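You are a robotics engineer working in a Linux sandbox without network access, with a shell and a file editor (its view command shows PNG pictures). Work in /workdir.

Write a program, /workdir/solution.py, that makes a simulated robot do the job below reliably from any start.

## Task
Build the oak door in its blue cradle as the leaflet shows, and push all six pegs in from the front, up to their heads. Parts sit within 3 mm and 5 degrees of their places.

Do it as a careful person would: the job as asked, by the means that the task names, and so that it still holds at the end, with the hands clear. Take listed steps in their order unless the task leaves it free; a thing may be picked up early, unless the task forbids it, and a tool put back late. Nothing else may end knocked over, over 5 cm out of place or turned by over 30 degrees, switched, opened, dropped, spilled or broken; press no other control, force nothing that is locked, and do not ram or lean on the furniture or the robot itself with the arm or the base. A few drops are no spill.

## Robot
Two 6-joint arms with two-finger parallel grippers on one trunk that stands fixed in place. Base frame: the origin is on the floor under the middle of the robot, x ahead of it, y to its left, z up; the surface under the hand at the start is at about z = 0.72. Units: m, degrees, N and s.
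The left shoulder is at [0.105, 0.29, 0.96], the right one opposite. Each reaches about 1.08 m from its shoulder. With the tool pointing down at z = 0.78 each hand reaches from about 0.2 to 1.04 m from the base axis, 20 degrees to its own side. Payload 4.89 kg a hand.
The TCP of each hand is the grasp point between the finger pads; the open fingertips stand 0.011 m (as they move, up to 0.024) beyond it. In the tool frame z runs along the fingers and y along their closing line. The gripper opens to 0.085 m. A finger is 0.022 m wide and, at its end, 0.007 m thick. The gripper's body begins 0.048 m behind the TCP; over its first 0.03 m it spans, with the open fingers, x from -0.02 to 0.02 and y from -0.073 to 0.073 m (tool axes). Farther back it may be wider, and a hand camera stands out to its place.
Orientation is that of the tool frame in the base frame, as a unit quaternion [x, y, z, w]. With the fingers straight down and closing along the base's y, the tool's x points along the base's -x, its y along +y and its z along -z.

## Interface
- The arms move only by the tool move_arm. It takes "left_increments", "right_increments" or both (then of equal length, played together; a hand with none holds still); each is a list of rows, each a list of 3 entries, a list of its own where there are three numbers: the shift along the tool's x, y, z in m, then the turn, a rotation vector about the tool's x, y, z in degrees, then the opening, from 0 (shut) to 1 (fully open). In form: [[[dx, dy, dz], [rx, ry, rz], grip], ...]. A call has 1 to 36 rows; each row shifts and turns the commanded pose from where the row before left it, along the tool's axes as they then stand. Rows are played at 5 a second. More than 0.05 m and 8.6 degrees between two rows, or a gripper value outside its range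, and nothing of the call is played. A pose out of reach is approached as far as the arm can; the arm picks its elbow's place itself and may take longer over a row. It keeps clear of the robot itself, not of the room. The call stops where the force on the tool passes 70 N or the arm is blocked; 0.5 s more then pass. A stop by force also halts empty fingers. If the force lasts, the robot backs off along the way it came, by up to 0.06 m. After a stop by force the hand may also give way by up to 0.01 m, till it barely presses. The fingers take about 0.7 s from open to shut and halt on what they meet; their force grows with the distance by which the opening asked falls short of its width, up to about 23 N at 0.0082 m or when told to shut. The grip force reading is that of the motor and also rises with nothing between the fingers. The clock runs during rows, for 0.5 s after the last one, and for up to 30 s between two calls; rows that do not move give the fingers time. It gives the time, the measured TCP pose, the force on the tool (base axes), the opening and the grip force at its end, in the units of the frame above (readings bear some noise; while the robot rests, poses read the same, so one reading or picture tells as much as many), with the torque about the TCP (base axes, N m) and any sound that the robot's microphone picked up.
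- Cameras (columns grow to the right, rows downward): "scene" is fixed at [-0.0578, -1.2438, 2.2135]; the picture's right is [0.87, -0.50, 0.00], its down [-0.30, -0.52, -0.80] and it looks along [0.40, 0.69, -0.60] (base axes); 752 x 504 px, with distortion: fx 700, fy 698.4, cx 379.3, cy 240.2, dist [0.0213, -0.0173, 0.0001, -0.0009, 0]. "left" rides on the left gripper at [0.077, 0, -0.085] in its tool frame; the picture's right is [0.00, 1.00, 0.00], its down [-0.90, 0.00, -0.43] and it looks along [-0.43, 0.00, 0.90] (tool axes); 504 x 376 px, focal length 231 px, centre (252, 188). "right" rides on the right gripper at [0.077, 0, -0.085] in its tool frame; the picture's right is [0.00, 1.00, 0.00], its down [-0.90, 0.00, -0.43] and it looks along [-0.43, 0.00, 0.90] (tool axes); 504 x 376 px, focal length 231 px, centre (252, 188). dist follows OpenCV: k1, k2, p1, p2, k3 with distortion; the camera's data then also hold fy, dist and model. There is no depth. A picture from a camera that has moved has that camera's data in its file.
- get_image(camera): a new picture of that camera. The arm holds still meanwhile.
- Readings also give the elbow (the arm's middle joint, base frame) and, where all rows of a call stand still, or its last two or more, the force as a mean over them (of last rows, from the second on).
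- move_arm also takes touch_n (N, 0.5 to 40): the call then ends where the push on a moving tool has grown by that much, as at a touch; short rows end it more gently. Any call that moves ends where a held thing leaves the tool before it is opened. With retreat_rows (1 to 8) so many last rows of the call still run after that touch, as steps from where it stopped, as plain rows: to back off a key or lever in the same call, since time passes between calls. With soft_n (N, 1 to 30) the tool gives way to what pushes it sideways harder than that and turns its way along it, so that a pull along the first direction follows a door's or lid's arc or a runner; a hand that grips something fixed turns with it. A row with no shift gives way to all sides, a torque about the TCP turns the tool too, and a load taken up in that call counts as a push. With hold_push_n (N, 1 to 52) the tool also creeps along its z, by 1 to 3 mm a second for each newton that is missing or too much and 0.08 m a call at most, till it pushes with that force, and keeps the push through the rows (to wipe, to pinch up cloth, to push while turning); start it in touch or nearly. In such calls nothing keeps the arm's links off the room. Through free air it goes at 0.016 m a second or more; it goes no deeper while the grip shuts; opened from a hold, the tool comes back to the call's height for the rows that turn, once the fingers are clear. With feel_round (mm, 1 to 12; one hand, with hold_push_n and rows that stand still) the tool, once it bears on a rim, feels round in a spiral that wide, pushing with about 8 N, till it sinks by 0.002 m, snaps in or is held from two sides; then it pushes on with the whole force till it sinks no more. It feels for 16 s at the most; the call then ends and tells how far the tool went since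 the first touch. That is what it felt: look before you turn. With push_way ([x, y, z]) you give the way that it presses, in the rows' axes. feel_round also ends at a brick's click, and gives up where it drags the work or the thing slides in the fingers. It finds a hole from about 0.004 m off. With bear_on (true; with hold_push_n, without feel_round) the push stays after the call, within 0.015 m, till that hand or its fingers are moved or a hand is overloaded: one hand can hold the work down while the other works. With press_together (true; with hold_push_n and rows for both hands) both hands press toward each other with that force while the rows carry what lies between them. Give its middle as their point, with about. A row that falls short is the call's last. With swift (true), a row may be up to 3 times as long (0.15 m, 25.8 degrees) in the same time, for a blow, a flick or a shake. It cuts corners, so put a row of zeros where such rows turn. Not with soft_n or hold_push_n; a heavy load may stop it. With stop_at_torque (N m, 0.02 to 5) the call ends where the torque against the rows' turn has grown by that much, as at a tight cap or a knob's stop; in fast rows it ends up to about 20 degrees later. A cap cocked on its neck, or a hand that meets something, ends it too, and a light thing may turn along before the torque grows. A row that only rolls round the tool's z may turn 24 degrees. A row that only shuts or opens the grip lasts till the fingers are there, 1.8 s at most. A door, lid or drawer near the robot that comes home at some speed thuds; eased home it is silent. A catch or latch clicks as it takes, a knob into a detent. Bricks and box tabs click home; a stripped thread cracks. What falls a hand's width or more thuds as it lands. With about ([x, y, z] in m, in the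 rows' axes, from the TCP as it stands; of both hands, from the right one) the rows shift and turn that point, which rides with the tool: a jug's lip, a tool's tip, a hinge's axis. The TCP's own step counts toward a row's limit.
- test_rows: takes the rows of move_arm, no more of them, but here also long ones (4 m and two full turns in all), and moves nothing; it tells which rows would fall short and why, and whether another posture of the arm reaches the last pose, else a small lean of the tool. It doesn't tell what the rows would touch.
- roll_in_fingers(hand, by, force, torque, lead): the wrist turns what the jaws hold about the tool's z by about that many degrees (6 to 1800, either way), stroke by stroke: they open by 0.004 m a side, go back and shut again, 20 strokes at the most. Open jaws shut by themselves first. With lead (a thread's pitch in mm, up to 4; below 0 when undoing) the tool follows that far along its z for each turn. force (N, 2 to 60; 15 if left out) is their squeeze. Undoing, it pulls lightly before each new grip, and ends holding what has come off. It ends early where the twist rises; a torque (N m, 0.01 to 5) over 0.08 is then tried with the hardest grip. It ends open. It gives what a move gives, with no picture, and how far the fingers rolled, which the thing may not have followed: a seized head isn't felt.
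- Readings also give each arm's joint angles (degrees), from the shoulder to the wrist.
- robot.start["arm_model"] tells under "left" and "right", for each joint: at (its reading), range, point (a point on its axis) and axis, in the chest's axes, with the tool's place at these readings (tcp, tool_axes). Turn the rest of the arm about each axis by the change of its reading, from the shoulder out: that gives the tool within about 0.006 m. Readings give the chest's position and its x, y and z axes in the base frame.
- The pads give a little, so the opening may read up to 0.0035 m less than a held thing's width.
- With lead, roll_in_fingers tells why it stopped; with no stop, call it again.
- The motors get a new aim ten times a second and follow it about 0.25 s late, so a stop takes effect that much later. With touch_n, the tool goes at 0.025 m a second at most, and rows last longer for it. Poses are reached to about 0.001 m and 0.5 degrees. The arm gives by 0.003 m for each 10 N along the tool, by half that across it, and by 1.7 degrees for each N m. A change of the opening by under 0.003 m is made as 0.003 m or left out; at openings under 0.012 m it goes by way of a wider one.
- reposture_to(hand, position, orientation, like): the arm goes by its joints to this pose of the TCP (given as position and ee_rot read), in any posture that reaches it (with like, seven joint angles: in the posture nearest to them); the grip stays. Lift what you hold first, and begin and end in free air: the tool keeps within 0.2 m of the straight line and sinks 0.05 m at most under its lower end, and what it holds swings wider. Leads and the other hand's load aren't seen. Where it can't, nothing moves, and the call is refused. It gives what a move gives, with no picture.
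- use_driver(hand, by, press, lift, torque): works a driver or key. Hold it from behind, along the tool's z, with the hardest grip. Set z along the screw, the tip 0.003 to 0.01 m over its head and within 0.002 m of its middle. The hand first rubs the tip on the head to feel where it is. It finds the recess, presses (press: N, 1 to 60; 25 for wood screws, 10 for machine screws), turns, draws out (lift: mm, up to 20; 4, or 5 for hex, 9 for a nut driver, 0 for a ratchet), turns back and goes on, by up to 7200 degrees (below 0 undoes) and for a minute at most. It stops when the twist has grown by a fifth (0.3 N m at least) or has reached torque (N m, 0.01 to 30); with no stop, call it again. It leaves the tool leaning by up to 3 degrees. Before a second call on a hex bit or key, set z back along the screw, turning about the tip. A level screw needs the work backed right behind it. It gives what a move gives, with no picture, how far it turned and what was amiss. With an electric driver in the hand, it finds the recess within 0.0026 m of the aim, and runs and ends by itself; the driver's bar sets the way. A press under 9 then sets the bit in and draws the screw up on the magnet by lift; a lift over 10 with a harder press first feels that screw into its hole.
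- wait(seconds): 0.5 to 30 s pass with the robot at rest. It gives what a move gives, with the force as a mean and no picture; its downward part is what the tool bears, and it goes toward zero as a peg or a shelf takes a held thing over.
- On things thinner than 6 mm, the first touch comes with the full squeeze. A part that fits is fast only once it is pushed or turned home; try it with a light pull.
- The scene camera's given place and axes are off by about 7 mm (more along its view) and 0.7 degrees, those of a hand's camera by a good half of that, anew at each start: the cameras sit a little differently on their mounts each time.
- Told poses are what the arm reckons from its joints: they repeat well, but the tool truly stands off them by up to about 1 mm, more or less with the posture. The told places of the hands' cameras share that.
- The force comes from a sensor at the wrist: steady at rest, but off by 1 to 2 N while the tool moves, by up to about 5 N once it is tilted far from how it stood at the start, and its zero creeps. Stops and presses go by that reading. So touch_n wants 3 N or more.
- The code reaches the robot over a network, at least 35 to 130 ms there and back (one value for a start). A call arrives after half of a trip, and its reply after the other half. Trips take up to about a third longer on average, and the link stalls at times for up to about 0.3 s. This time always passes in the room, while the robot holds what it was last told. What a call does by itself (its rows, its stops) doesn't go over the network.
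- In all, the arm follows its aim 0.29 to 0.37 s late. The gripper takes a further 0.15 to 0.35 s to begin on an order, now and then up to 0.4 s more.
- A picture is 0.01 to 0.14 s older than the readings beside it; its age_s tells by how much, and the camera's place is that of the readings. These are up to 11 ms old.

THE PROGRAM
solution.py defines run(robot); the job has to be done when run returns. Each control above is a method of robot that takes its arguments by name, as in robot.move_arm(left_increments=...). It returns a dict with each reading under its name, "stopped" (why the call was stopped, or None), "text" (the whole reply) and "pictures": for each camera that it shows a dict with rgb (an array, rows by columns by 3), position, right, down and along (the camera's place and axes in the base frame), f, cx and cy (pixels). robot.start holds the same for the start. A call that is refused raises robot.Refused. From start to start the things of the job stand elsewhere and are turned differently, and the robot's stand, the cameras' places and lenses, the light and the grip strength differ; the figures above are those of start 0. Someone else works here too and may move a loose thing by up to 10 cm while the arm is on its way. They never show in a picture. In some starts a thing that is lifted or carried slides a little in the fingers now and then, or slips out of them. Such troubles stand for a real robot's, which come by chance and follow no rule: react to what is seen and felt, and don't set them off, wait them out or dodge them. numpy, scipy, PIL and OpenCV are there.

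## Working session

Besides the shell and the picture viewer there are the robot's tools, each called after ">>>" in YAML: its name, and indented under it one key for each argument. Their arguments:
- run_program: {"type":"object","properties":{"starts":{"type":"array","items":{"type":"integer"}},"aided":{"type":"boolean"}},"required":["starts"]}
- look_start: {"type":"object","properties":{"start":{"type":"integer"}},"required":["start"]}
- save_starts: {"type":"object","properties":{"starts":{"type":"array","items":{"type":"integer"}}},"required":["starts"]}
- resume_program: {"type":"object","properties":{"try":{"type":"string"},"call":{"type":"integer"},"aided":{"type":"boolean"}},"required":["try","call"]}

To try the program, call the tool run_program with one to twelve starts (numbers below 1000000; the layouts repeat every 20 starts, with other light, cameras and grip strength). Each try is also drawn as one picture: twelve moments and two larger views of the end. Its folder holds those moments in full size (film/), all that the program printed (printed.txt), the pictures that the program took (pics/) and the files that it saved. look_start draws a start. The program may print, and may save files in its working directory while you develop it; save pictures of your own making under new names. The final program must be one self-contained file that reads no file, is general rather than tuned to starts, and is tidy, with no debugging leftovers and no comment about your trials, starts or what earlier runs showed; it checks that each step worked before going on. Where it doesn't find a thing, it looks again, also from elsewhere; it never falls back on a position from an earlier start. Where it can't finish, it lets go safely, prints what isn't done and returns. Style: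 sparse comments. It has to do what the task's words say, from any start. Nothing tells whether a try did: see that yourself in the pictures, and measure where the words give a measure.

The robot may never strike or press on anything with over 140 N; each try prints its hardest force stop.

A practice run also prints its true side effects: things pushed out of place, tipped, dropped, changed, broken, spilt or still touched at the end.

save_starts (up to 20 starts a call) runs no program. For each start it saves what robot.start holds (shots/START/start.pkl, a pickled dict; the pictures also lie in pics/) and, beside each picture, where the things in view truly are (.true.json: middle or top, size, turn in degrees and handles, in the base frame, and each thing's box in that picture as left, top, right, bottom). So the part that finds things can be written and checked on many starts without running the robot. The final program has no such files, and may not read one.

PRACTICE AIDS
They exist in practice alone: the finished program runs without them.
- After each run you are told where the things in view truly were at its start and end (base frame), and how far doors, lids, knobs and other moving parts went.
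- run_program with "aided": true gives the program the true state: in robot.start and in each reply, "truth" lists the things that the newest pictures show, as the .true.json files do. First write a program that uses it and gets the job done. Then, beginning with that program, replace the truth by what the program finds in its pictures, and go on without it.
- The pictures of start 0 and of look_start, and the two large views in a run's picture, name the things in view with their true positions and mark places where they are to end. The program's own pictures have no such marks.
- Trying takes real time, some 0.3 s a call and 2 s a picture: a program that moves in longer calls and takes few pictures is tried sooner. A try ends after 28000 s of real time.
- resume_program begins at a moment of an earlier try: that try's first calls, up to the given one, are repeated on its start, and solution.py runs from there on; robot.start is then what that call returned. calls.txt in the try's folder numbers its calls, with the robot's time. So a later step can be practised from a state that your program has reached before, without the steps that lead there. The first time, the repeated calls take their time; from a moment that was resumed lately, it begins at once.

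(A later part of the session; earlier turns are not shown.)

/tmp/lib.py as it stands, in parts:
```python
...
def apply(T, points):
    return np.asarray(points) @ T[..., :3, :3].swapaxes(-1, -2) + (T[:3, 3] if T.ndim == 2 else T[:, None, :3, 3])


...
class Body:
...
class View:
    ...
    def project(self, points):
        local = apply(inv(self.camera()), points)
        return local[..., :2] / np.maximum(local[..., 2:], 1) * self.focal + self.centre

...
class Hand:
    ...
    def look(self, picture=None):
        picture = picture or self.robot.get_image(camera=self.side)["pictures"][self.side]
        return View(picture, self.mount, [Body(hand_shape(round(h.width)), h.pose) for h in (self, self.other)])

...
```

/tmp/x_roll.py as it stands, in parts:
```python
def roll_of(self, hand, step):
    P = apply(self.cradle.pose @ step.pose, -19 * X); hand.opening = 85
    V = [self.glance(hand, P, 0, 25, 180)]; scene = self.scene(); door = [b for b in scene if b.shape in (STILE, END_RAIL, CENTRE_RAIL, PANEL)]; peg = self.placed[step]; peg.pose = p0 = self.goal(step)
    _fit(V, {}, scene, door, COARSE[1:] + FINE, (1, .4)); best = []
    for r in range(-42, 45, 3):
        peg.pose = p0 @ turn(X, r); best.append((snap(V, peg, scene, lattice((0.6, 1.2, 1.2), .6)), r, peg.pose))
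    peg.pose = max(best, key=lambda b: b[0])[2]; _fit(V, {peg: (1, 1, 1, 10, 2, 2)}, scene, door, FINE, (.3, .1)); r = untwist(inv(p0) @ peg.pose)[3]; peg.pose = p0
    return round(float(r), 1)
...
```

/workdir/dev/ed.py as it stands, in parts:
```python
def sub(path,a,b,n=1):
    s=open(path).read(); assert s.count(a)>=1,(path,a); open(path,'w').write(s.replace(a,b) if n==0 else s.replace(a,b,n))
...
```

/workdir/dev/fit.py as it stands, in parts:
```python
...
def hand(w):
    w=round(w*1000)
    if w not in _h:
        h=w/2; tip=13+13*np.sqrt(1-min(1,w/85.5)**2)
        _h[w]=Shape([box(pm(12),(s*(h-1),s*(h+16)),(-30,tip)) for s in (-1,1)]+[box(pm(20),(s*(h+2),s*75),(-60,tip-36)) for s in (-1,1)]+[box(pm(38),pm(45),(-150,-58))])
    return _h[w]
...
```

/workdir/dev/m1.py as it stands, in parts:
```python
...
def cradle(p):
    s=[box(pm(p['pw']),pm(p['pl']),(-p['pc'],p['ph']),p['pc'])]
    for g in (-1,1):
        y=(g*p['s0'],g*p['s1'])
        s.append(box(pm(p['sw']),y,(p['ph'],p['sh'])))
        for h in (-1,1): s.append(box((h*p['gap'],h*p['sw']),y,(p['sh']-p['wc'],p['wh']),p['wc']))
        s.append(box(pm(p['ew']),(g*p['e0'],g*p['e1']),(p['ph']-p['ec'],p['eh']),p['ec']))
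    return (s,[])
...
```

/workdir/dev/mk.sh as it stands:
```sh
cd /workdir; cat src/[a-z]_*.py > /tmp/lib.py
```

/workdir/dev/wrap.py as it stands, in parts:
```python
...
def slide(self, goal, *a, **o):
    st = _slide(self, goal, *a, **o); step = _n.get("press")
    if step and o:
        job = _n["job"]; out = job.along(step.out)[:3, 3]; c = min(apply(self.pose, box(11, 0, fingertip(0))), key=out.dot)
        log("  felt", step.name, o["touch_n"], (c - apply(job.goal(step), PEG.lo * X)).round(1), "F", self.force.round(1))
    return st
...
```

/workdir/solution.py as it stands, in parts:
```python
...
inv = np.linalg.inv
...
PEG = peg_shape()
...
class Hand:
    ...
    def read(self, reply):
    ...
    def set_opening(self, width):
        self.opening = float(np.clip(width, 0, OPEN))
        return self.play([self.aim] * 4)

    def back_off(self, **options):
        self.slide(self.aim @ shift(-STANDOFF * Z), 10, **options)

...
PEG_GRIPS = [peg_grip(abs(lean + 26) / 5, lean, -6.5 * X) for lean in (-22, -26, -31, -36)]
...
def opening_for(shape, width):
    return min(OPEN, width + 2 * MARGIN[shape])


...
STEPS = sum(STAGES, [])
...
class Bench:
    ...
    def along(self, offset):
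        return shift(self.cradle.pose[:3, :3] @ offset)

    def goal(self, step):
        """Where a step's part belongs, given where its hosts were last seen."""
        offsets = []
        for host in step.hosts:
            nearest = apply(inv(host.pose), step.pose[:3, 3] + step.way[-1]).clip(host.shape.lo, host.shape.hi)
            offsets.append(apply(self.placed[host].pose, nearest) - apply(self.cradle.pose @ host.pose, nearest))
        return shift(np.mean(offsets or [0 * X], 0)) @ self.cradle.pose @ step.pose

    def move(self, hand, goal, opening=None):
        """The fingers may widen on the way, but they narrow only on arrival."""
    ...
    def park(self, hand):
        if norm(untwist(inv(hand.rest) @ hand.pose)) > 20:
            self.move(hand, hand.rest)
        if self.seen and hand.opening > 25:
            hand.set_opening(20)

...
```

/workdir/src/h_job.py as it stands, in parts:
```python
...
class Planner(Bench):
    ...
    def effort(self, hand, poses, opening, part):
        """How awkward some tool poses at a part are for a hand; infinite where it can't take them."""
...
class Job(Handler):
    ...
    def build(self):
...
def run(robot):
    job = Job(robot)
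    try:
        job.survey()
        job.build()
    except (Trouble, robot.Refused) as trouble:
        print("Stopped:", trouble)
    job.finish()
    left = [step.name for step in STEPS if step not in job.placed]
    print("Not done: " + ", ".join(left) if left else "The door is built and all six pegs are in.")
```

```bash
cd /workdir; cat src/d_hand.py; cat /tmp/x_roll.py; tail -60 runs/055_start241/solution.py; cat dev/ed.py
```

```text
# ---------------------------------------------------------------- moving a hand

STANDOFF = 45
NOWHERE = shift(-2000 * Z)


class Hand:
    def __init__(self, robot, side):
        self.robot, self.side = robot, side
        start = robot.start
        self.chain = Chain(side, 1000 * np.add(start["chest position"], start["arm_model"][side]["point"][0]))
        self.read(start)
        self.aim, self.opening = self.pose, OPEN
        self.mount = Body(None, inv(self.pose) @ camera_pose(start["pictures"][side]))
        self.rest = shift(self.chain.base + (320, 20 * self.chain.mirror[1], 150)) @ HALF_TURNS[1]
        self.parked = self.spheres([self.chain.joints(self.rest)])
        self.other = self.load = self.hold = None
        self.claim, self.brink = [], 0

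    def read(self, reply):
        def get(name):
            return np.array(reply[f"{self.side}_{name}"], float)

        self.pose = shift(1000 * get("position"))
        self.pose[:3, :3] = Rotation.from_quat(get("ee_rot")).as_matrix()
        self.force, self.width = get("contact_force"), 1000 * float(get("gripper_width"))
        self.angles = np.delete(get("joint angles"), 2)

    def look(self, picture=None):
        picture = picture or self.robot.get_image(camera=self.side)["pictures"][self.side]
        return View(picture, self.mount, [Body(hand_shape(round(h.width)), h.pose) for h in (self, self.other)])

    def viewpoint(self, point, heading, dip, distance):
        """The tool pose from which a point shows well clear of the fingers."""
        sight = shift(point) @ turn(Z, heading) @ turn(Y, dip) @ shift(-distance * X)
        return sight @ turn(Y, -16) @ frame(0 * X, Y, Z, X) @ inv(self.mount.pose)

    def play(self, poses, **options):
        """Sends a row for each pose; gives the reason if the robot stopped short."""
        steps = [untwist(inv(a) @ b) for a, b in zip([self.aim] + poses, poses)]
        rows = [[(s[:3] / 1000).tolist(), s[3:].tolist(), self.opening / OPEN] for s in steps]
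        for i in range(0, len(rows), 36):
            reply = self.robot.move_arm(**{f"{self.side}_increments": rows[i:i + 36]}, **options)
            self.read(reply)
            self.other.read(reply)
            stopped, barred = reply["stopped"], any("out of reach" in key for key in reply)
            if stopped or barred:
                break
        self.aim = self.pose if stopped or barred else poses[-1]
        for hand in (self, self.other):
            hand.mind_load(stopped or "")
        if barred and not stopped:
            raise Trouble(f"the {self.side} arm fell short")
        return stopped

    def mind_load(self, report):
        """A part that slips may be caught again by a thinner end as the fingers close."""
        if not self.load:
            return
        slipped = f"{self.side} hand" in report and "left the tool" in report
        if slipped:
            self.read(self.robot.wait(seconds=1.5))
        self.load.pose = self.pose @ self.hold
        if self.width < 4:
            self.load.pose, self.load = NOWHERE, None
            raise Trouble("the part slipped out of the fingers")
        if slipped:
            raise Trouble("the part slipped in the fingers")

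    def follow(self, path, pace, **options):
        """Moves along closely spaced poses at up to pace mm a row, easing in and out."""
        steps = np.array([untwist(inv(a) @ b) for a, b in zip(path, path[1:])])
        rows = np.r_[0, np.cumsum(np.maximum(norm(steps[:, :3], axis=1) / pace, norm(steps[:, 3:], axis=1) / 7))]
        count = int(np.ceil(rows[-1] + 1.01))
        speed = np.r_[0.5, np.ones(count - 2), 0.5]
        marks = np.interp(np.cumsum(speed) / speed.sum() * rows[-1], rows, np.arange(len(path)))
        at = np.minimum(marks.astype(int), len(path) - 2)
        return self.play([between(path[i], path[i + 1], m - i) for i, m in zip(at, marks)] + path[-1:], **options)

    def slide(self, goal, pace=12, **options):
        if any(self.chain.joints(between(self.aim, goal, t)) is None for t in (0.5, 1)):
            raise Trouble(f"the {self.side} hand can't reach that far")
        return self.follow([self.aim, goal], pace, **options)

    def settle(self, goal, back, tolerance):
        """Brings the load to a pose, backing off to come again where the joints stick."""
        aim = goal
        for tries_left in (2, 1, 0):
            stopped = self.slide(aim, 3, touch_n=6)
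            error = apply(goal @ self.hold, self.load.shape.corners) - self.load.corners()
            if stopped or not tries_left or norm(np.cross(error, back), axis=1).max() < norm(back) * tolerance:
                return
            aim = between(aim, goal @ inv(self.pose) @ aim, 0.8)
            self.slide(shift(back) @ aim, 4)

    def set_opening(self, width):
        self.opening = float(np.clip(width, 0, OPEN))
        return self.play([self.aim] * 4)

    def back_off(self, **options):
        self.slide(self.aim @ shift(-STANDOFF * Z), 10, **options)

    def spheres(self, qs, width=None, load=None):
        balls = hand_balls(round(width or max(self.width, self.opening)))[0]
        return self.chain.balls(qs, balls if load is None else np.r_[balls, load])

    def rooms(self, qs, bodies, load=None, berth=10):
        """For each posture, the clearance of the arm, its hand and its load from some bodies and the other arm."""
        own, other = self.spheres(qs, load=load), self.other
        apart = gaps(own, other.spheres([other.angles] + other.claim)) - berth
        return np.minimum(distances(*own, bodies), apart).reshape(len(qs), -1).min(1)

    def route(self, goal, bodies):
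        """The legs of a free way to a pose, each as tool poses with the pace between them, or None."""
        q = self.chain.joints(goal)
        load = carried_balls(self.load.shape, self.hold) if self.load else None
        bodies = [b for b in bodies if b is not self.load]
        brink = min(self.brink, self.pose[0, 3] - 30, goal[0, 3] - 30) if self.load else -np.inf

        def rooms(qs):
            return np.minimum(self.rooms(qs, bodies, load), self.chain.forward(qs)[0][:, 0, 3] - brink)

        nodes = q is not None and find_path(self.chain, self.angles, q, rooms)
        if not nodes:
            return None
        lines = [joint_line(a, b, 1.5)[1:] for a, b in zip(nodes, nodes[1:])]
        return [(list(self.chain.forward(line)[0]), np.clip(2 * rooms(line), 8, 25 if self.load else 40))
                for line in lines if len(line)]

    def travel(self, route):
        for path, paces in route:
            stopped = self.follow([self.aim] + path, paces)
            if stopped:
                raise Trouble(f"the {self.side} hand was stopped: {stopped}")
            # The rows are relative, so the robot's aim drifts away from the one kept here.
            self.aim = between(self.aim, self.pose, 0.75)
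def roll_of(self, hand, step):
    P = apply(self.cradle.pose @ step.pose, -19 * X); hand.opening = 85
    V = [self.glance(hand, P, 0, 25, 180)]; scene = self.scene(); door = [b for b in scene if b.shape in (STILE, END_RAIL, CENTRE_RAIL, PANEL)]; peg = self.placed[step]; peg.pose = p0 = self.goal(step)
    _fit(V, {}, scene, door, COARSE[1:] + FINE, (1, .4)); best = []
    for r in range(-42, 45, 3):
        peg.pose = p0 @ turn(X, r); best.append((snap(V, peg, scene, lattice((0.6, 1.2, 1.2), .6)), r, peg.pose))
    peg.pose = max(best, key=lambda b: b[0])[2]; _fit(V, {peg: (1, 1, 1, 10, 2, 2)}, scene, door, FINE, (.3, .1)); r = untwist(inv(p0) @ peg.pose)[3]; peg.pose = p0
    return round(float(r), 1)
def experiment(job):
    job.loose = []
    for step in STEPS[-6:]: job.placed[step] = Body(PEG, job.goal(step))
    hand = job.hands[1]; [setattr(h, "aim", h.pose) or setattr(h, "load", None) for h in job.hands]; job.park(hand.other); steps = [STEPS[-6], STEPS[-5], STEPS[-3], STEPS[-2], STEPS[-1]]
    print("before", [roll_of(job, hand, s) for s in steps])
    for step in steps:
        seat = min((shift(-1 * X - 2 * Z) @ job.goal(step) @ inv(PEG_GRIPS[1].hold @ same) for same in SYMMETRY[PEG]), key=lambda T: T[2, 2])
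        job.move(hand, shift(-30 * X) @ seat, 22); job.square_up(hand, seat); print(step.name, "right after", roll_of(job, hand, step))
    for k in range(3):
        print("t=%.0f" % job.robot.wait(seconds=1)["clock"], [roll_of(job, hand, s) for s in steps]); job.robot.wait(seconds=30); job.robot.wait(seconds=30)
def tour(self, *a):
    dump_state(self, "state%03d.pkl" % _n["calls"]) if self.loose else None
    v = _tour(self, *a); _n["tours"] = _n.get("tours", 0) + 1; d = pack(v, self.scene()); d["truth"] = _n.get("truth"); pickle.dump(d, open("tour%d.pkl" % _n["tours"], "wb")); return v
Job.tour = tour
_hfind = Hunt.find
def hfind(self, part, known, *a):
    ok = _hfind(self, part, known, *a); log("  HUNT", NM[part.shape], ok, "tour", _n["tours"], rel(part.pose)[:3].round(0), "up", part.pose[2, :3], "sup %.2f agree %.2f" % (support(self.views, part, known)[0], self.agreement(part.shape, part.pose[None])[0])); return ok
Hunt.find = hfind
def note(name):
    f = getattr(Job, name)
    def g(self, *a, **k):
        log("== " + name, "real %.0fs" % (time.time() - _n["t0"])); out = f(self, *a, **k)
        if out is not None: log("  ", name, "->", out)
        return out
    setattr(Job, name, g)
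for name in ("hand_over", "set_down", "take_stock", "looks_seated", "rake", "shove", "tip_up", "free_up", "recover"):
    if hasattr(Job, name): note(name)
DROPS = dict()
_travel = Hand.travel
def travel(self, route):
    job = _n["job"]; steps = job.due(); key = steps[0].name if steps else None
    if self.load and key in DROPS and key not in _n and route:
        if _n["rng"].random() < DROPS[key]:
            _n[key] = 1
            path = [self.aim] + sum((p for p, _ in route), []); end = path[-1]; k = int(_n["rng"].integers(max(1, len(path) // 5), len(path)))
            self.follow(path[:k + 1], 25); log("  DROP", key, "from", rel(self.load.pose)[:3].round(0))
            part, self.load = self.load, None; self.opening = self.width + 8
            self.follow(path[k:k + 6] + path[min(k + 5, len(path) - 1):][:1], 12); self.play([self.aim] * 5); self.opening = 0; self.play([self.aim] * 4)
            self.load = part; self.mind_load(""); self.load.pose = self.pose @ self.hold
            return self.travel(self.route(end, job.obstacles()))
    return _travel(self, route)
Hand.travel = travel
_init = Job.__init__
def init(self, robot): _n["job"] = self; _n["rng"] = np.random.default_rng(int(robot.start["pictures"]["left"]["rgb"].sum())); _init(self, robot)
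Job.__init__ = init
_trouble = Trouble.__init__
def trouble(self, *a): log("!! TROUBLE", *a); Exception.__init__(self, *a)
Trouble.__init__ = trouble
_run = run
def run(robot):
    try: _run(Spy(robot))
    except Exception: log(traceback.format_exc()); print(traceback.format_exc()[-300:])
    log("done real %.0fs" % (time.time() - _n["t0"]))

_finish = Job.finish
def finish(self):
    _finish(self); log("== PHOTOS")
    for step in STEPS[-6:]:
        P = apply(self.cradle.pose @ step.pose, -19 * X); hand = self.hands[int(P[1] < 120)]; self.park(hand.other); hand.opening = 85
        V = [v for v in (self.glance(hand, P, 0, dip, 180) for dip in (25, 35)) if v]
        if not V or step not in self.placed: continue
        scene = self.scene(); door = [b for b in scene if b.shape in (STILE, END_RAIL, CENTRE_RAIL, PANEL)]; peg = self.placed[step]; peg.pose = p0 = self.goal(step)
        _fit(V, {}, scene, door, COARSE[1:] + FINE, (1, .4)); best = []
        for r in range(-42, 45, 3):
            peg.pose = p0 @ turn(X, r); best.append((snap(V, peg, scene, lattice((0.6, 1.2, 1.2), .6)), r, peg.pose))
        peg.pose = max(best, key=lambda b: b[0])[2]; _fit(V, {peg: (1, 1, 1, 10, 2, 2)}, scene, door, FINE, (.3, .1))
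        log("  ROLL", step.name, untwist(inv(p0) @ peg.pose).round(1), np.round(support(V, peg, scene), 2))
        cv2.imwrite("peg%d.png" % STEPS[-6:].index(step), cv2.rotate(cv2.resize(cv2.getRectSubPix(V[0].image.astype(np.uint8)[:, :, ::-1].copy(), (50, 44), tuple(map(float, V[0].project(P)))), None, fx=5, fy=5, interpolation=cv2.INTER_CUBIC), cv2.ROTATE_180))
    _finish(self)
Job.finish = finish
def sub(path,a,b,n=1):
    s=open(path).read(); assert s.count(a)>=1,(path,a); open(path,'w').write(s.replace(a,b) if n==0 else s.replace(a,b,n))
def cut(path,a,b,new):
    s=open(path).read(); i=s.index(a); j=len(s) if b is None else s.index(b,i); open(path,'w').write(s[:i]+new+s[j:])
A,B,C,D,E,F,G,H=['/workdir/src/'+n for n in 'a_shapes.py b_arm.py c_vision.py d_hand.py e_find.py f_steps.py g_bench.py h_job.py'.split()]
```

```bash
cd /workdir; cp /tmp/src_v15/h_job.py src/h_job.py; python3 - <<'EOF'
exec(open('dev/ed.py').read())
sub(H, '''    def finish(self):
''', '''    def square_pegs(self):
        """Pressing rolls the pegs in their holes; a pinch on its flats sets each head square again."""
        opening = opening_for(PEG, 10)
        for step in (step for step in STEPS[::-1] if step.shape is PEG):
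            paths = [[self.along((-back, 0, -2)) @ self.goal(step) @ inv(option.hold) for back in (30, 1)]
                     for option in PEG_GRIPS[1::-1]]
            hand, (before, grasp) = min(itertools.product(self.hands, paths),
                                        key=lambda option: self.effort(*option, opening, self.placed[step]))
            self.park(hand.other)
            self.move(hand, before, opening)
            if not hand.slide(grasp, 4, touch_n=5):
                hand.set_opening(0)
                hand.set_opening(opening)
            hand.back_off()

    def finish(self):
''')
sub(H, '''        job.build()
''', '''        job.build()
        job.square_pegs()
''')
EOF
sh dev/dev.sh; python3 - <<'EOF'
s=open('/workdir/runs/055_start241/solution.py').read()
open('/tmp/photos.py','w').write("\n"+s[s.index('_finish = Job.finish'):])
EOF
cat /tmp/photos.py >> solution.py; echo 'note("square_pegs")' >> solution.py; python3 -m py_compile solution.py; sed -n 1,40p dev/wrap.py
```

```text
# ======== development logging
import pickle, traceback, time, os
np.set_printoptions(suppress=True, linewidth=220, precision=2)
_log = open("log.txt", "w"); _n = {"calls": 0, "fit": 0, "job": None, "t0": time.time()}
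NM = {STILE: "stile", END_RAIL: "end", CENTRE_RAIL: "centre", PANEL: "panel", PEG: "peg", CRADLE: "cradle"}
def log(*a): print(*a, file=_log, flush=True)
def rel(T):
    return untwist(inv(_n["job"].cradle.pose) @ T)
class Spy:
    def __init__(s, r): s.r = r; s.start = r.start; s.Refused = r.Refused
    def __getattr__(s, k):
        def f(**kw):
            _n["calls"] += 1; rep = getattr(s.r, k)(**kw); _n["rep"] = rep
            if "truth" in rep and k == "get_image": _n["truth"] = rep["truth"]
            return rep
        return f
_play = Hand.play
def play(self, poses, **o):
    try: st = _play(self, poses, **o)
    except Trouble: log("   #%d lost at" % _n["calls"], rel(self.pose)[:3].round(0), _n["rep"]["stopped"], "of", len(poses), "thud" * ("thud" in _n["rep"]["text"])); raise
    rep = _n["rep"]
    snd = [l for l in rep["text"].split("\n") if any(w in l.lower() for w in ("sound", "heard", "click", "thud"))]
    log("   #%d t%.0f %s n%d" % (_n["calls"], rep["clock"], self.side[0], len(poses)), "at", rel(self.pose)[:3].round(1), "err", (self.pose - poses[-1])[:3, 3].round(1),
        "%.1f°" % norm(untwist(inv(self.pose) @ poses[-1])[3:]), "F", self.force.round(1), "w%.1f" % self.width, o or "", (st or "")[:90], *snd)
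    return st
Hand.play = play
def overlay(view, bodies, scene, sc=2):
    im = cv2.resize(view.image.astype(np.uint8)[:, :, ::-1], None, fx=sc, fy=sc, interpolation=cv2.INTER_CUBIC)
    for i, b in enumerate(bodies):
        P, D = view.outline(b, scene)
        a, c = [(view.project(P + q * .25 * D) + .5) * sc - .5 for q in (-1, 1)]
        for p, q in zip(a, c): cv2.line(im, tuple((p * 16).astype(int)), tuple((q * 16).astype(int)), (0, 255, 0) if i == 0 else (255, 255, 0), 1, cv2.LINE_AA, 4)
    return cv2.rotate(im, cv2.ROTATE_180)
SHAPES = {v: k for k, v in list(globals().items()) if isinstance(v, Shape)}
def pack(views, bodies):
    return dict(views=[dict(rgb=v.image.astype(np.uint8), f=v.focal, c=v.centre, side=int(v.mount is _n["job"].hands[1].mount), mount=v.mount.pose, hands=[b.pose for b in v.hands], w=v.widths) for v in views],
                bodies=[(SHAPES.get(b.shape), b.pose) for b in bodies])
_look = Hand.look
```

>>> run_program:
  starts: [250,244,245]

```text
start 250: the program ran to its end; ended at 1565 s after 658 calls; force stops 0; side effects: none; picture: runs/057_start250/film.png
truly, at the start (base frame, m): grooved door stile middle [0.738, 0.177, 0.742], turned -78.0 degrees; grooved door stile middle [0.62, 0.151, 0.742], turned -92.0 degrees; end door rail middle [0.66, 0.49, 0.823], turned -90.0 degrees; centre door rail middle [0.86, 0.49, 0.823], turned -90.0 degrees; end door rail middle [0.76, 0.49, 0.823], turned -90.0 degrees; raised door panel middle [0.79, -0.12, 0.798], turned -90.0 degrees; raised door panel middle [0.87, -0.12, 0.798], turned -90.0 degrees; square headed peg middle [0.691, -0.035, 0.753], turned -90.0 degrees; square headed peg middle [0.691, -0.073, 0.753], turned -90.0 degrees; square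 headed peg middle [0.691, -0.111, 0.753], turned -90.0 degrees; square headed peg middle [0.691, -0.149, 0.753], turned -90.0 degrees; square headed peg middle [0.691, -0.187, 0.753], turned -90.0 degrees; square headed peg middle [0.691, -0.225, 0.753], turned -90.0 degrees
truly, at the end (base frame, m): grooved door stile middle [0.84, 0.2, 0.792], turned -90.0 degrees; grooved door stile middle [0.84, 0.2, 0.967], turned 90.0 degrees; end door rail middle [0.84, 0.358, 0.88], turned -90.0 degrees; centre door rail middle [0.84, 0.2, 0.88], turned -90.0 degrees; end door rail middle [0.84, 0.043, 0.88], turned 90.0 degrees; raised door panel middle [0.84, 0.122, 0.879], turned -90.0 degrees; raised door panel middle [0.84, 0.278, 0.879], turned -90.0 degrees; square headed peg middle [0.832, 0.357, 0.798], turned -90.0 degrees; square headed peg middle [0.832, 0.2, 0.798], turned -90.0 degrees; square headed peg middle [0.832, 0.042, 0.798], turned -167.0 degrees; square headed peg middle [0.832, 0.357, 0.962], turned -89.0 degrees; square headed peg middle [0.832, 0.2, 0.962], turned -89.0 degrees; square headed peg middle [0.832, 0.043, 0.962], turned -91.0 degrees
The door is built and all six pegs are in.

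start 244: the program ran to its end; ended at 930 s after 420 calls; force stops 0; side effects: none; picture: runs/057_start244/film.png
truly, at the start (base frame, m): grooved door stile middle [0.767, -0.119, 0.742], turned -91.0 degrees; grooved door stile middle [0.677, -0.142, 0.742], turned -85.0 degrees; end door rail middle [0.71, 0.14, 0.823], turned -90.0 degrees; centre door rail middle [0.91, 0.14, 0.823], turned -90.0 degrees; end door rail middle [0.81, 0.14, 0.823], turned -90.0 degrees; raised door panel middle [0.84, -0.47, 0.798], turned -90.0 degrees; raised door panel middle [0.92, -0.47, 0.798], turned -90.0 degrees; square headed peg middle [0.741, -0.385, 0.753], turned -90.0 degrees; square headed peg middle [0.741, -0.423, 0.753], turned -90.0 degrees; square headed peg middle [0.741, -0.461, 0.753], turned -90.0 degrees; square headed peg middle [0.741, -0.499, 0.753], turned -90.0 degrees; square headed peg middle [0.741, -0.537, 0.753], turned -90.0 degrees; square headed peg middle [0.741, -0.575, 0.753], turned -90.0 degrees
truly, at the end (base frame, m): grooved door stile middle [0.89, -0.15, 0.792], turned 90.0 degrees; grooved door stile middle [0.89, -0.15, 0.967], turned 90.0 degrees; end door rail middle [0.89, 0.008, 0.88], turned -90.0 degrees; centre door rail middle [0.89, -0.15, 0.88], turned -90.0 degrees; end door rail middle [0.89, -0.307, 0.88], turned 90.0 degrees; raised door panel middle [0.89, -0.072, 0.879], turned 90.0 degrees; raised door panel middle [0.89, -0.228, 0.879], turned 90.0 degrees; square headed peg middle [0.882, 0.007, 0.798], turned -90.0 degrees; square headed peg middle [0.882, -0.15, 0.798], turned -90.0 degrees; square headed peg middle [0.882, -0.307, 0.798], turned -89.0 degrees; square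 headed peg middle [0.882, 0.007, 0.962], turned -90.0 degrees; square headed peg middle [0.882, -0.15, 0.962], turned -91.0 degrees; square headed peg middle [0.882, -0.307, 0.962], turned -90.0 degrees
The door is built and all six pegs are in.

start 245: the program ran to its end; ended at 1079 s after 484 calls; force stops 0; side effects: none; picture: runs/057_start245/film.png
truly, at the start (base frame, m): grooved door stile middle [0.617, 0.467, 0.742], turned -91.0 degrees; grooved door stile middle [0.525, 0.415, 0.742], turned -75.0 degrees; end door rail middle [0.56, 0.69, 0.823], turned -90.0 degrees; centre door rail middle [0.76, 0.69, 0.823], turned -90.0 degrees; end door rail middle [0.66, 0.69, 0.823], turned -90.0 degrees; raised door panel middle [0.69, 0.08, 0.798], turned -90.0 degrees; raised door panel middle [0.77, 0.08, 0.798], turned -90.0 degrees; square headed peg middle [0.591, 0.165, 0.753], turned -90.0 degrees; square headed peg middle [0.591, 0.127, 0.753], turned -90.0 degrees; square headed peg middle [0.591, 0.089, 0.753], turned -90.0 degrees; square headed peg middle [0.591, 0.051, 0.753], turned -90.0 degrees; square headed peg middle [0.591, 0.013, 0.753], turned -90.0 degrees; square headed peg middle [0.591, -0.025, 0.753], turned -90.0 degrees
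truly, at the end (base frame, m): grooved door stile middle [0.74, 0.4, 0.792], turned -90.0 degrees; grooved door stile middle [0.74, 0.4, 0.967], turned -90.0 degrees; end door rail middle [0.74, 0.558, 0.88], turned -90.0 degrees; centre door rail middle [0.74, 0.4, 0.88], turned 90.0 degrees; end door rail middle [0.74, 0.242, 0.88], turned 90.0 degrees; raised door panel middle [0.74, 0.479, 0.879], turned -90.0 degrees; raised door panel middle [0.74, 0.321, 0.879], turned -90.0 degrees; square headed peg middle [0.732, 0.557, 0.798], turned -90.0 degrees; square headed peg middle [0.731, 0.4, 0.798], turned -91.0 degrees; square headed peg middle [0.732, 0.242, 0.798], turned -91.0 degrees; square headed peg middle [0.732, 0.558, 0.962], turned -90.0 degrees; square headed peg middle [0.732, 0.4, 0.962], turned -90.0 degrees; square headed peg middle [0.732, 0.242, 0.962], turned -90.0 degrees
The door is built and all six pegs are in.
```

```bash
cd /workdir; for s in 250 244 245; do echo == $s; grep -n "TROUBLE\|ROLL\|lost\|== square" runs/057_start$s/log.txt; done; sed -n '/== square_pegs/,/== PHOTOS/p' runs/057_start250/log.txt | cut -c1-190; python3 - <<'EOF'
import cv2,numpy as np
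rows=[np.hstack([cv2.imread(f'runs/057_start{s}/peg{i}.png') for i in range(6)]) for s in (250,244,245)]
cv2.imwrite('v/pegs57.png',np.vstack(rows))
EOF
```

```text
== 250
141:!! TROUBLE the part slipped out of the fingers
142:   #128 lost at [ -74. -160.  245.] None of 20 
255:!! TROUBLE the part slipped out of the fingers
256:   #241 lost at [-131.  -21.  236.] None of 13 
292:!! TROUBLE the part slipped out of the fingers
293:   #288 lost at [-109.    1.  318.] None of 12 
460:!! TROUBLE the part slipped out of the fingers
461:   #456 lost at [-228. -237.   87.] None of 6 
604:== square_pegs real 1026s
644:  ROLL lower left peg [ 0.6  0.4 -0.5 -2.6  0.3 -0. ] [ 0.81 17.58]
647:  ROLL lower centre peg [ 0.5 -0.  -0.5 -0.9  0.3 -0.1] [ 0.83 17.41]
652:  ROLL lower right peg [ 0.5  0.1 -0.6  3.   0.1  0.1] [ 0.8  17.59]
657:  ROLL upper left peg [-0.2 -0.8 -0.6 -1.3  0.1 -0.4] [ 0.78 20.46]
660:  ROLL upper centre peg [ 0.5 -0.  -0.6  4.7  0.1  0.4] [ 0.7  15.35]
665:  ROLL upper right peg [  0.5   0.2  -0.6 -11.4   0.1  -0.4] [ 0.7  15.22]
== 244
413:== square_pegs real 568s
453:  ROLL lower left peg [ 0.5 -0.3 -0.6 -3.8 -0.  -0.1] [ 0.81 18.07]
456:  ROLL lower centre peg [ 0.7  0.  -0.5 -1.8  0.1 -0.2] [ 0.76 16.32]
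459:  ROLL lower right peg [ 0.1 -0.3 -0.5 -4.3  0.1 -0.5] [ 0.75 18.71]
463:  ROLL upper left peg [ 0.8 -0.1 -1.1  9.2  0.1 -0.1] [ 0.69 15.2 ]
466:  ROLL upper centre peg [ 0.1  0.1 -0.5 -1.8  0.3 -0.8] [ 0.76 20.41]
469:  ROLL upper right peg [-0.1  0.1 -0.6 -0.2 -0.3  0.1] [ 0.79 19.49]
== 245
118:!! TROUBLE the part slipped out of the fingers
119:   #110 lost at [-114.    0.  266.] None of 14 
477:== square_pegs real 722s
515:  ROLL lower left peg [ 0.6 -0.  -0.6  0.4 -0.1 -0.3] [ 0.78 16.34]
518:  ROLL lower centre peg [ 0.6  0.5 -1.1 -0.7  0.1 -0.4] [ 0.62 13.29]
521:  ROLL lower right peg [ 0.2 -0.  -0.5 -1.1  0.4 -1. ] [ 0.75 18.76]
525:  ROLL upper left peg [ 0.8  0.1 -0.4  1.5  0.2 -0.4] [ 0.65 13.64]
528:  ROLL upper centre peg [ 0.1  0.6 -0.3  0.7  0.3  0.1] [ 0.66 13.87]
531:  ROLL upper right peg [-0.1 -0.2 -0.5 -2.4  0.3 -0.5] [ 0.77 21.79]
== square_pegs real 1026s
   #591 t1420 r n20 at [-460.  -640.2  386.7] err [ 0.4  1.2 -3.2] 0.4° F [ 0.1 -0.6  0.4] w0.0  
   #592 t1425 l n19 at [ -66.2 -157.9  256. ] err [-0.6 -0.2 -1. ] 0.3° F [0.5 0.9 0.8] w22.1  
   #593 t1428 l n10 at [ -35.6 -157.7  257. ] err [ 1.  0. -0.] 0.3° F [-0.3  0.4  0.7] w22.1 {'touch_n': 5} 
   #594 t1430 l n4 at [ -35.7 -157.7  256.9] err [ 0.9  0.  -0.1] 0.3° F [-0.5  0.7  0.6] w10.2  
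   #595 t1432 l n4 at [ -35.7 -157.7  256.9] err [ 0.9  0.  -0.1] 0.3° F [-0.3  0.5  0.6] w22.4  
   #596 t1434 l n7 at [ -55.7 -157.3  298. ] err [0.6 0.4 0.5] 0.3° F [0.1 0.4 0.3] w22.4  
   #597 t1436 l n7 at [-65.   -0.4 257. ] err [ 0.6 -0.2 -0.1] 0.3° F [0.3 0.1 0.9] w22.4  
   #598 t1439 l n10 at [-36.4  -0.3 257.2] err [ 0.2 -0.1  0.1] 0.3° F [0.1 0.7 0.5] w22.4 {'touch_n': 5} 
   #599 t1441 l n4 at [-36.4  -0.2 257.2] err [0.2 0.  0.1] 0.3° F [0.  0.8 0.9] w10.9  
   #600 t1443 l n4 at [-36.4  -0.2 257.2] err [0.2 0.  0.1] 0.3° F [0.1 0.4 0.5] w22.4  
   #601 t1445 l n7 at [-55.7  -0.3 296.9] err [ 0.6 -0.1 -0.6] 0.3° F [0.4 0.5 0.1] w22.4  
   #602 t1447 l n7 at [-65.3 157.6 256.8] err [ 0.2  0.3 -0.4] 0.3° F [0.4 0.2 0.5] w22.4  
   #603 t1450 l n10 at [-35.9 156.9 256.7] err [ 0.6 -0.4 -0.5] 0.5° F [-0.2  0.9  0.7] w22.4 {'touch_n': 5} 
   #604 t1452 l n4 at [-35.9 156.8 256.6] err [ 0.6 -0.5 -0.6] 0.6° F [0.2 0.7 0.6] w10.2  
   #605 t1454 l n4 at [-35.9 156.8 256.6] err [ 0.6 -0.5 -0.6] 0.6° F [0.1 0.7 0.6] w22.4  
   #606 t1456 l n7 at [-55.5 157.2 297.1] err [ 0.8 -0.1 -0.5] 0.6° F [0.  0.2 0.3] w22.4  
   #607 t1459 l n9 at [-66.6 -27.7 151.9] err [-0.3 -0.1 -0.9] 0.5° F [0.6 1.1 0.9] w22.4  
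   #608 t1461 l n6 at [ -66.1 -157.6   93.2] err [ 0.1 -0.   0.4] 0.3° F [0.  0.7 1.1] w22.4  
   #609 t1463 l n10 at [ -36.9 -157.4   92.6] err [ 0.3  0.2 -0.2] 0.2° F [-0.1  1.   0.8] w22.4 {'touch_n': 5} 
   #610 t1466 l n4 at [ -36.9 -157.3   92.7] err [ 0.3  0.3 -0.1] 0.2° F [0.1 1.4 0.9] w10.2  
   #611 t1467 l n4 at [ -37.  -157.3   92.7] err [ 0.2  0.3 -0.1] 0.2° F [-0.2  0.9  0.7] w22.4  
   #612 t1470 l n7 at [ -57.  -157.2  133.3] err [-0.   0.4  0. ] 0.2° F [0.6 0.4 0.5] w22.4  
   #613 t1471 l n3 at [ -66.2 -129.7  152.2] err [-0.1  0.4 -0.7] 0.2° F [ 0.3 -0.1  0.6] w22.4  
   #614 t1473 l n6 at [-66.1   0.2  92.9] err [0.1 0.3 0. ] 0.2° F [0.5 0.4 0.7] w22.4  
   #615 t1476 l n10 at [-37.9  -0.3  92.6] err [-0.7 -0.2 -0.3] 0.2° F [0.2 0.6 0.6] w22.4 {'touch_n': 5} 
   #616 t1478 l n4 at [-37.9  -0.1  92.7] err [-0.7  0.  -0.2] 0.2° F [0.1 1.6 1.1] w10.2  
   #617 t1480 l n4 at [-37.8   0.1  92.9] err [-0.6  0.2  0. ] 0.4° F [0.2 0.7 0.9] w22.4  
   #618 t1482 l n7 at [-57.2   0.4 132.9] err [-0.3  0.5 -0.4] 0.4° F [0.7 0.8 0.7] w22.4  
   #619 t1484 l n8 at [-66.2 157.6  92.8] err [-0.   0.2 -0.1] 0.3° F [0.9 0.  0.8] w22.4  
   #620 t1487 l n10 at [-36.6 157.4  92.8] err [ 0.6  0.  -0.1] 0.3° F [0.  0.5 0.6] w22.4 {'touch_n': 5} 
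   #621 t1489 l n4 at [-36.7 157.4  92.8] err [ 0.5  0.  -0.1] 0.3° F [0.2 0.5 1. ] w10.2  
   #622 t1491 l n4 at [-36.7 157.4  92.9] err [0.5 0.  0. ] 0.3° F [0.1 0.5 0.9] w22.4  
   #623 t1493 l n7 at [-56.6 157.7 133.5] err [0.3 0.3 0.2] 0.3° F [0.5 0.4 0.5] w22.4  
   #624 t1496 l n7 at [-76.3 157.9 174. ] err [0.3 0.5 0.2] 0.3° F [0.8 0.8 0.5] w22.4 {'touch_n': 15} 
   #625 t1498 l n6 at [-76.7 157.3 300.2] err [-0.4 -0.6  0.2] 0.1° F [0.3 0.7 0.5] w22.4  
   #626 t1501 l n13 at [-460.4  238.8  390.1] err [0.6 0.2 0.2] 0.3° F [1.  0.8 0.7] w22.4  
== PHOTOS
```

View /workdir/v/pegs57.png

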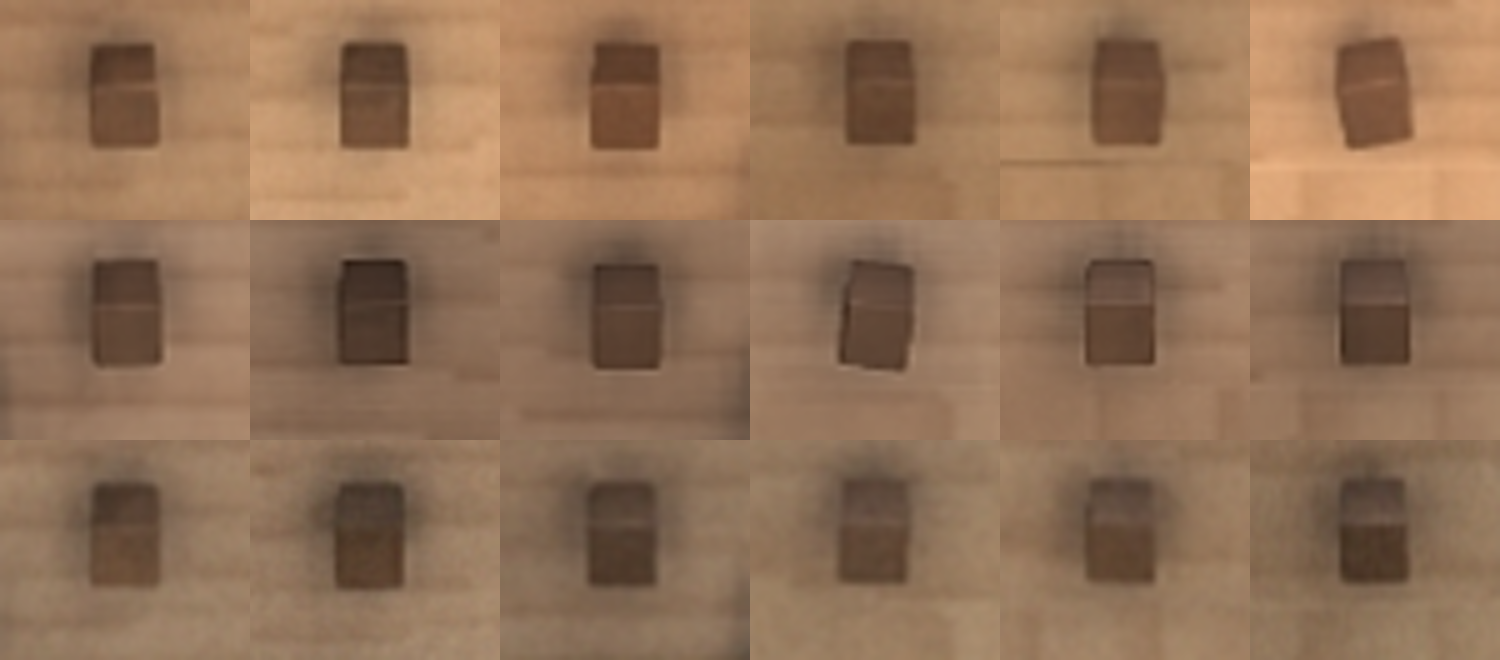

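```bash
cd /workdir; cat dev/res.py; sed -n '/== square_pegs/,/== PHOTOS/p' runs/057_start244/log.txt | cut -c1-150; ls runs/057_start244/*.pkl; ls -d runs/056*; tail -25 runs/056*/solution.py | head -5; cat runs/056*/printed.txt; grep -n "PEG" src/a_shapes.py
```

```text
import sys,pickle,subprocess
# res.py RUN CALL [script] : solution.py resumes with the state saved at that call
run,call=sys.argv[1:3]; subprocess.run(['sh','dev/mk.sh'])
st=pickle.load(open(f'runs/{run}/state{int(call):03d}.pkl','rb'))
s=pickle.load(open(f'shots/{int(run.split("start")[1])%20}/start.pkl','rb'))
st['arm_model']=s['arm_model']; st['chest']=list(map(float,s['chest position']))
for h in st['hands']: h['brink']=float(h['brink']); h['opening']=float(h['opening'])
src=open('/tmp/lib.py').read()+open('dev/wrap.py').read()+'\n_ST='+repr(st)+'''
def experiment(job): job.build()
def run(robot):
    spy=Spy(robot); st=_ST; _n["calls"]=st["call"]
    pic=dict(position=[0,0,0],right=X,down=Y,along=Z,rgb=np.zeros(3))
    spy.start={**robot.start,"arm_model":st["arm_model"],"chest position":st["chest"],"pictures":dict(left=pic,right=pic)}
    job=Job(spy); job.seen=True; job.cradle.pose=np.array(st['cradle'])
    mk=lambda L:[Body(globals()[n],np.array(p)) for n,p in L]
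    job.loose,job.racks=mk(st['loose']),mk(st['racks']); job.placed={s:Body(s.shape,np.array(st['placed'][s.name])) for s in STEPS if s.name in st['placed']}
    for h,d in zip(job.hands,st['hands']):
        h.mount.pose=np.array(d['mount']); h.aim=np.array(d['aim']); h.opening=d['opening']; h.brink=d['brink']
        if d['load'] is not None: h.load=job.loose[d['load']]; h.hold=np.array(d['hold'])
    try: experiment(job)
    except Exception: log(traceback.format_exc()); print(traceback.format_exc()[-400:])
    dump_state(job,"state%03d.pkl" % _n["calls"]); log("done real %.0fs call %d" % (time.time() - _n["t0"],_n["calls"]))
'''+(open(sys.argv[3]).read() if len(sys.argv)>3 else '')
open('solution.py','w').write(src); exec(compile(src,'s','exec'),{})
== square_pegs real 568s
   #358 t796 r n4 at [ -64.5 -157.4  255.8] err [ 1.1 -0.  -1.4] 0.9° F [0.1 0.1 0.8] w22.1  
   #359 t799 r n10 at [ -36.5 -157.7  256.6] err [ 0.1 -0.3 -0.6] 0.2° F [-0.8  0.   0.2] w22.1 {'touch_n': 5} 
   #360 t801 r n4 at [ -36.4 -157.5  256.8] err [ 0.2 -0.1 -0.4] 0.4° F [-0.6 -0.1  0.1] w10.4  
   #361 t803 r n4 at [ -36.4 -157.5  256.8] err [ 0.2 -0.1 -0.4] 0.4° F [-0.5 -0.1  0. ] w22.4  
   #362 t805 r n7 at [ -56.  -157.3  298. ] err [0.3 0.1 0.4] 0.4° F [ 0.  -0.7  0. ] w22.4  
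   #363 t807 r n7 at [-65.8   0.7 257. ] err [-0.2  0.6 -0.1] 0.3° F [ 0.4 -0.6 -0.2] w22.4  
   #364 t810 r n10 at [-36.5  -0.3 257.5] err [ 0.1 -0.4  0.4] 0.3° F [-0.2  0.3  0.3] w22.4 {'touch_n': 5} 
   #365 t812 r n4 at [-36.6  -0.1 257.5] err [ 0.  -0.2  0.4] 0.2° F [-0.4  1.3  0.5] w10.4  
   #366 t814 r n4 at [-36.6  -0.1 257.5] err [ 0.  -0.2  0.4] 0.2° F [-0.3  0.4  0.4] w22.4  
   #367 t816 r n7 at [-56.1  -0.3 297.3] err [ 0.2 -0.4 -0.2] 0.3° F [ 0.2  0.2 -0.5] w22.4  
   #368 t820 r n17 at [-511.1 -288.5  390.1] err [-0.3  0.9  0.7] 0.2° F [-0.1  0.3  1.2] w22.4  
   #369 t825 l n20 at [-66.2 157.  257.1] err [-0.6 -0.6  0.1] 0.2° F [-0.4  1.3  1. ] w22.9  
   #370 t828 l n10 at [-36.4 158.3 257.3] err [0.2 0.7 0.3] 0.3° F [-0.9  1.   0.4] w22.9 {'touch_n': 5} 
   #371 t830 l n4 at [-36.4 158.2 257.3] err [0.2 0.6 0.3] 0.4° F [-0.6  0.4  0.9] w10.4  
   #372 t832 l n4 at [-36.4 158.2 257.3] err [0.2 0.6 0.3] 0.4° F [-0.6  0.3  0.8] w22.4  
   #373 t834 l n7 at [-56.2 157.7 298. ] err [0.2 0.1 0.5] 0.4° F [-0.6  0.6  0.2] w22.4  
   #374 t838 l n20 at [-509.6  590.8  388.4] err [ 0.4  0.2 -1. ] 0.2° F [-0.5 -0.9  0.2] w22.4  
   #375 t843 r n17 at [ -65.5 -158.2   93.4] err [ 0.4 -0.6  0.4] 0.4° F [-0.3 -0.4  0.5] w22.4  
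   #376 t845 r n10 at [ -35.8 -157.5   93.7] err [1.1 0.  0.7] 0.2° F [-1.4 -0.8  0.2] w22.4 {'touch_n': 5} 
   #377 t847 r n4 at [ -35.8 -157.4   93.6] err [1.1 0.1 0.6] 0.4° F [-1.2 -0.2  0.3] w10.4  
   #378 t849 r n4 at [ -35.8 -157.4   93.6] err [1.1 0.1 0.6] 0.4° F [-1.2 -0.2  0.2] w22.4  
   #379 t851 r n7 at [ -56.  -157.6  134.2] err [ 0.6 -0.   0.8] 0.3° F [ 0.  -0.9 -0.5] w22.4  
   #380 t854 r n8 at [-65.8  -0.3  94. ] err [ 0.1 -0.2  1. ] 0.3° F [-0.7 -0.5  0.2] w22.4  
   #381 t856 r n10 at [-36.8  -0.3  93.2] err [ 0.1 -0.3  0.2] 0.3° F [ 0.1 -0.4 -0.5] w22.4 {'touch_n': 5} 
   #382 t858 r n4 at [-36.9  -0.2  93.2] err [-0.  -0.2  0.2] 0.3° F [-0.1 -0.8 -0.8] w10.4  
   #383 t860 r n4 at [-36.9  -0.2  93.2] err [-0.  -0.2  0.2] 0.3° F [-0.1 -0.6 -0.8] w22.4  
   #384 t862 r n7 at [-56.3   0.1 133.1] err [ 0.3  0.2 -0.3] 0.3° F [ 0.  -0.2 -0.8] w22.4  
   #385 t867 r n19 at [-510.8 -290.2  388.2] err [-0.  -0.8 -1.2] 0.3° F [0.1 0.2 0.9] w22.4  
   #386 t872 l n22 at [-66.3 157.4  92.3] err [-0.4 -0.  -0.7] 0.1° F [-0.7  1.1  0.6] w22.4  
   #387 t875 l n10 at [-37.1 157.4  92.7] err [-0.2 -0.1 -0.3] 0.1° F [-0.7  1.2 -0.3] w22.4 {'touch_n': 5} 
   #388 t877 l n4 at [-36.8 157.7  93.9] err [0.1 0.2 0.9] 0.1° F [-0.9  1.4  0.5] w10.4  
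   #389 t879 l n4 at [-36.8 157.7  93.9] err [0.1 0.2 0.9] 0.1° F [-0.9  0.4  0.5] w22.4  
   #390 t881 l n7 at [-56.9 157.8 133.6] err [-0.3  0.4  0.1] 0.1° F [-0.3  0.3 -0.3] w22.4  
   #391 t883 l n4 at [-56.8 157.9 193.4] err [-0.   0.1  0.5] 0.1° F [-0.1  0.4  0.3] w22.4  
   #392 t885 l n6 at [-56.6 157.9 299.8] err [ 0.3  0.1 -0.2] 0.0° F [-0.2  1.4 -0.2] w22.4  
   #393 t890 l n20 at [-509.5  590.   390.2] err [ 0.5 -0.6  0.8] 0.2° F [-0.1 -0.5  0. ] w22.4  
== PHOTOS
runs/057_start244/fit001.pkl
runs/057_start244/fit002.pkl
runs/057_start244/fit003.pkl
runs/057_start244/fit004.pkl
runs/057_start244/fit005.pkl
runs/057_start244/fit006.pkl
runs/057_start244/fit007.pkl
runs/057_start244/fit008.pkl
runs/057_start244/fit009.pkl
runs/057_start244/fit010.pkl
runs/057_start244/fit011.pkl
runs/057_start244/fit012.pkl
runs/057_start244/fit013.pkl
runs/057_start244/fit014.pkl
runs/057_start244/fit015.pkl
runs/057_start244/fit016.pkl
runs/057_start244/fit017.pkl
runs/057_start244/fit018.pkl
runs/057_start244/fit019.pkl
runs/057_start244/fit020.pkl
runs/057_start244/fit021.pkl
runs/057_start244/fit022.pkl
runs/057_start244/fit023.pkl
runs/057_start244/fit024.pkl
runs/057_start244/fit025.pkl
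runs/057_start244/fit026.pkl
runs/057_start244/fit027.pkl
runs/057_start244/fit028.pkl
runs/057_start244/fit029.pkl
runs/057_start244/fit030.pkl
runs/057_start244/fit031.pkl
runs/057_start244/fit032.pkl
runs/057_start244/fit033.pkl
runs/057_start244/fit034.pkl
runs/057_start244/fit035.pkl
runs/057_start244/fit036.pkl
runs/057_start244/fit037.pkl
runs/057_start244/fit038.pkl
runs/057_start244/fit039.pkl
runs/057_start244/fit040.pkl
runs/057_start244/fit041.pkl
runs/057_start244/fit042.pkl
runs/057_start244/fit043.pkl
runs/057_start244/fit044.pkl
runs/057_start244/fit045.pkl
runs/057_start244/fit046.pkl
runs/057_start244/fit047.pkl
runs/057_start244/fit048.pkl
runs/057_start244/state018.pkl
runs/057_start244/state031.pkl
runs/057_start244/state046.pkl
runs/057_start244/state055.pkl
runs/057_start244/state071.pkl
runs/057_start244/state081.pkl
runs/057_start244/state099.pkl
runs/057_start244/state109.pkl
runs/057_start244/state126.pkl
runs/057_start244/state136.pkl
runs/057_start244/state156.pkl
runs/057_start244/state165.pkl
runs/057_start244/state184.pkl
runs/057_start244/state199.pkl
runs/057_start244/state214.pkl
runs/057_start244/state223.pkl
runs/057_start244/state241.pkl
runs/057_start244/state247.pkl
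runs/057_start244/state267.pkl
runs/057_start244/state273.pkl
runs/057_start244/state291.pkl
runs/057_start244/state297.pkl
runs/057_start244/state313.pkl
runs/057_start244/state319.pkl
runs/057_start244/state335.pkl
runs/057_start244/state341.pkl
runs/057_start244/tour1.pkl
runs/056_start244
    job.loose,job.racks=mk(st['loose']),mk(st['racks']); job.placed={s:Body(s.shape,np.array(st['placed'][s.name])) for s in STEPS if s.name in st['placed']}
    for h,d in zip(job.hands,st['hands']):
        h.mount.pose=np.array(d['mount']); h.aim=np.array(d['aim']); h.opening=d['opening']; h.brink=d['brink']
        if d['load'] is not None: h.load=job.loose[d['load']]; h.hold=np.array(d['hold'])
    try: experiment(job)
before [11.4, 4.6, -11.0, -0.9, 0.9]
lower left peg right after -1.5
lower centre peg right after -3.7
upper left peg right after -1.7
upper centre peg right after 0.1
upper right peg right after 0.5
t=1049 [-0.5, -3.0, -3.4, -0.1, -4.6]
t=1125 [-0.3, -3.0, -3.0, 1.6, -0.7]
t=1201 [-0.6, -2.9, -2.7, -2.4, 0.4]
225:PEG = peg_shape()
226:PEG_HEAD = Shape([box((-19.5, -2.5), 5, 5)], piece=5)
232:PEG_BLOCK = Shape([box((-2.5, 22), 20, (-33, 12))], edged=0)
242:            PEG: [turn(X, a) for a in (0, 90, 180, 270)]}
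```

```bash
cd /workdir; sed -n '/^def roll_of/,/^def experiment/p' /tmp/x_roll.py | head -n -1 > /tmp/x_roll2.py; cat >> /tmp/x_roll2.py <<'EOF'
def experiment(job):
    job.loose = []
    for step in STEPS[-6:]: job.placed[step] = Body(PEG, job.goal(step))
    for h in job.hands: h.aim, h.load, h.opening = h.pose, None, 22
    hand = job.hands[0]; step = STEPS[-3]; P = apply(job.cradle.pose @ step.pose, -19 * X); ims = []
    for k in range(12):
        r = roll_of(job, hand, step); v = hand.look()
        ims.append(cv2.rotate(cv2.resize(cv2.getRectSubPix(v.image.astype(np.uint8)[:, :, ::-1].copy(), (30, 36), tuple(map(float, v.project(P)))), None, fx=4, fy=4, interpolation=cv2.INTER_CUBIC), cv2.ROTATE_180))
        print("t=%.0f" % job.robot.wait(seconds=12)["clock"], r, end="; ")
    cv2.imwrite("creep.png", np.hstack(ims))
EOF
python3 dev/res.py 057_start244 341 /tmp/x_roll2.py; sed -n 370,376p runs/057_start244/calls.txt | cut -c1-120
```

```text
370 827.7 s move_arm
371 829.8 s move_arm
372 831.5 s move_arm
373 833.6 s move_arm
374 838.5 s move_arm
375 842.7 s move_arm
376 845.4 s move_arm
```

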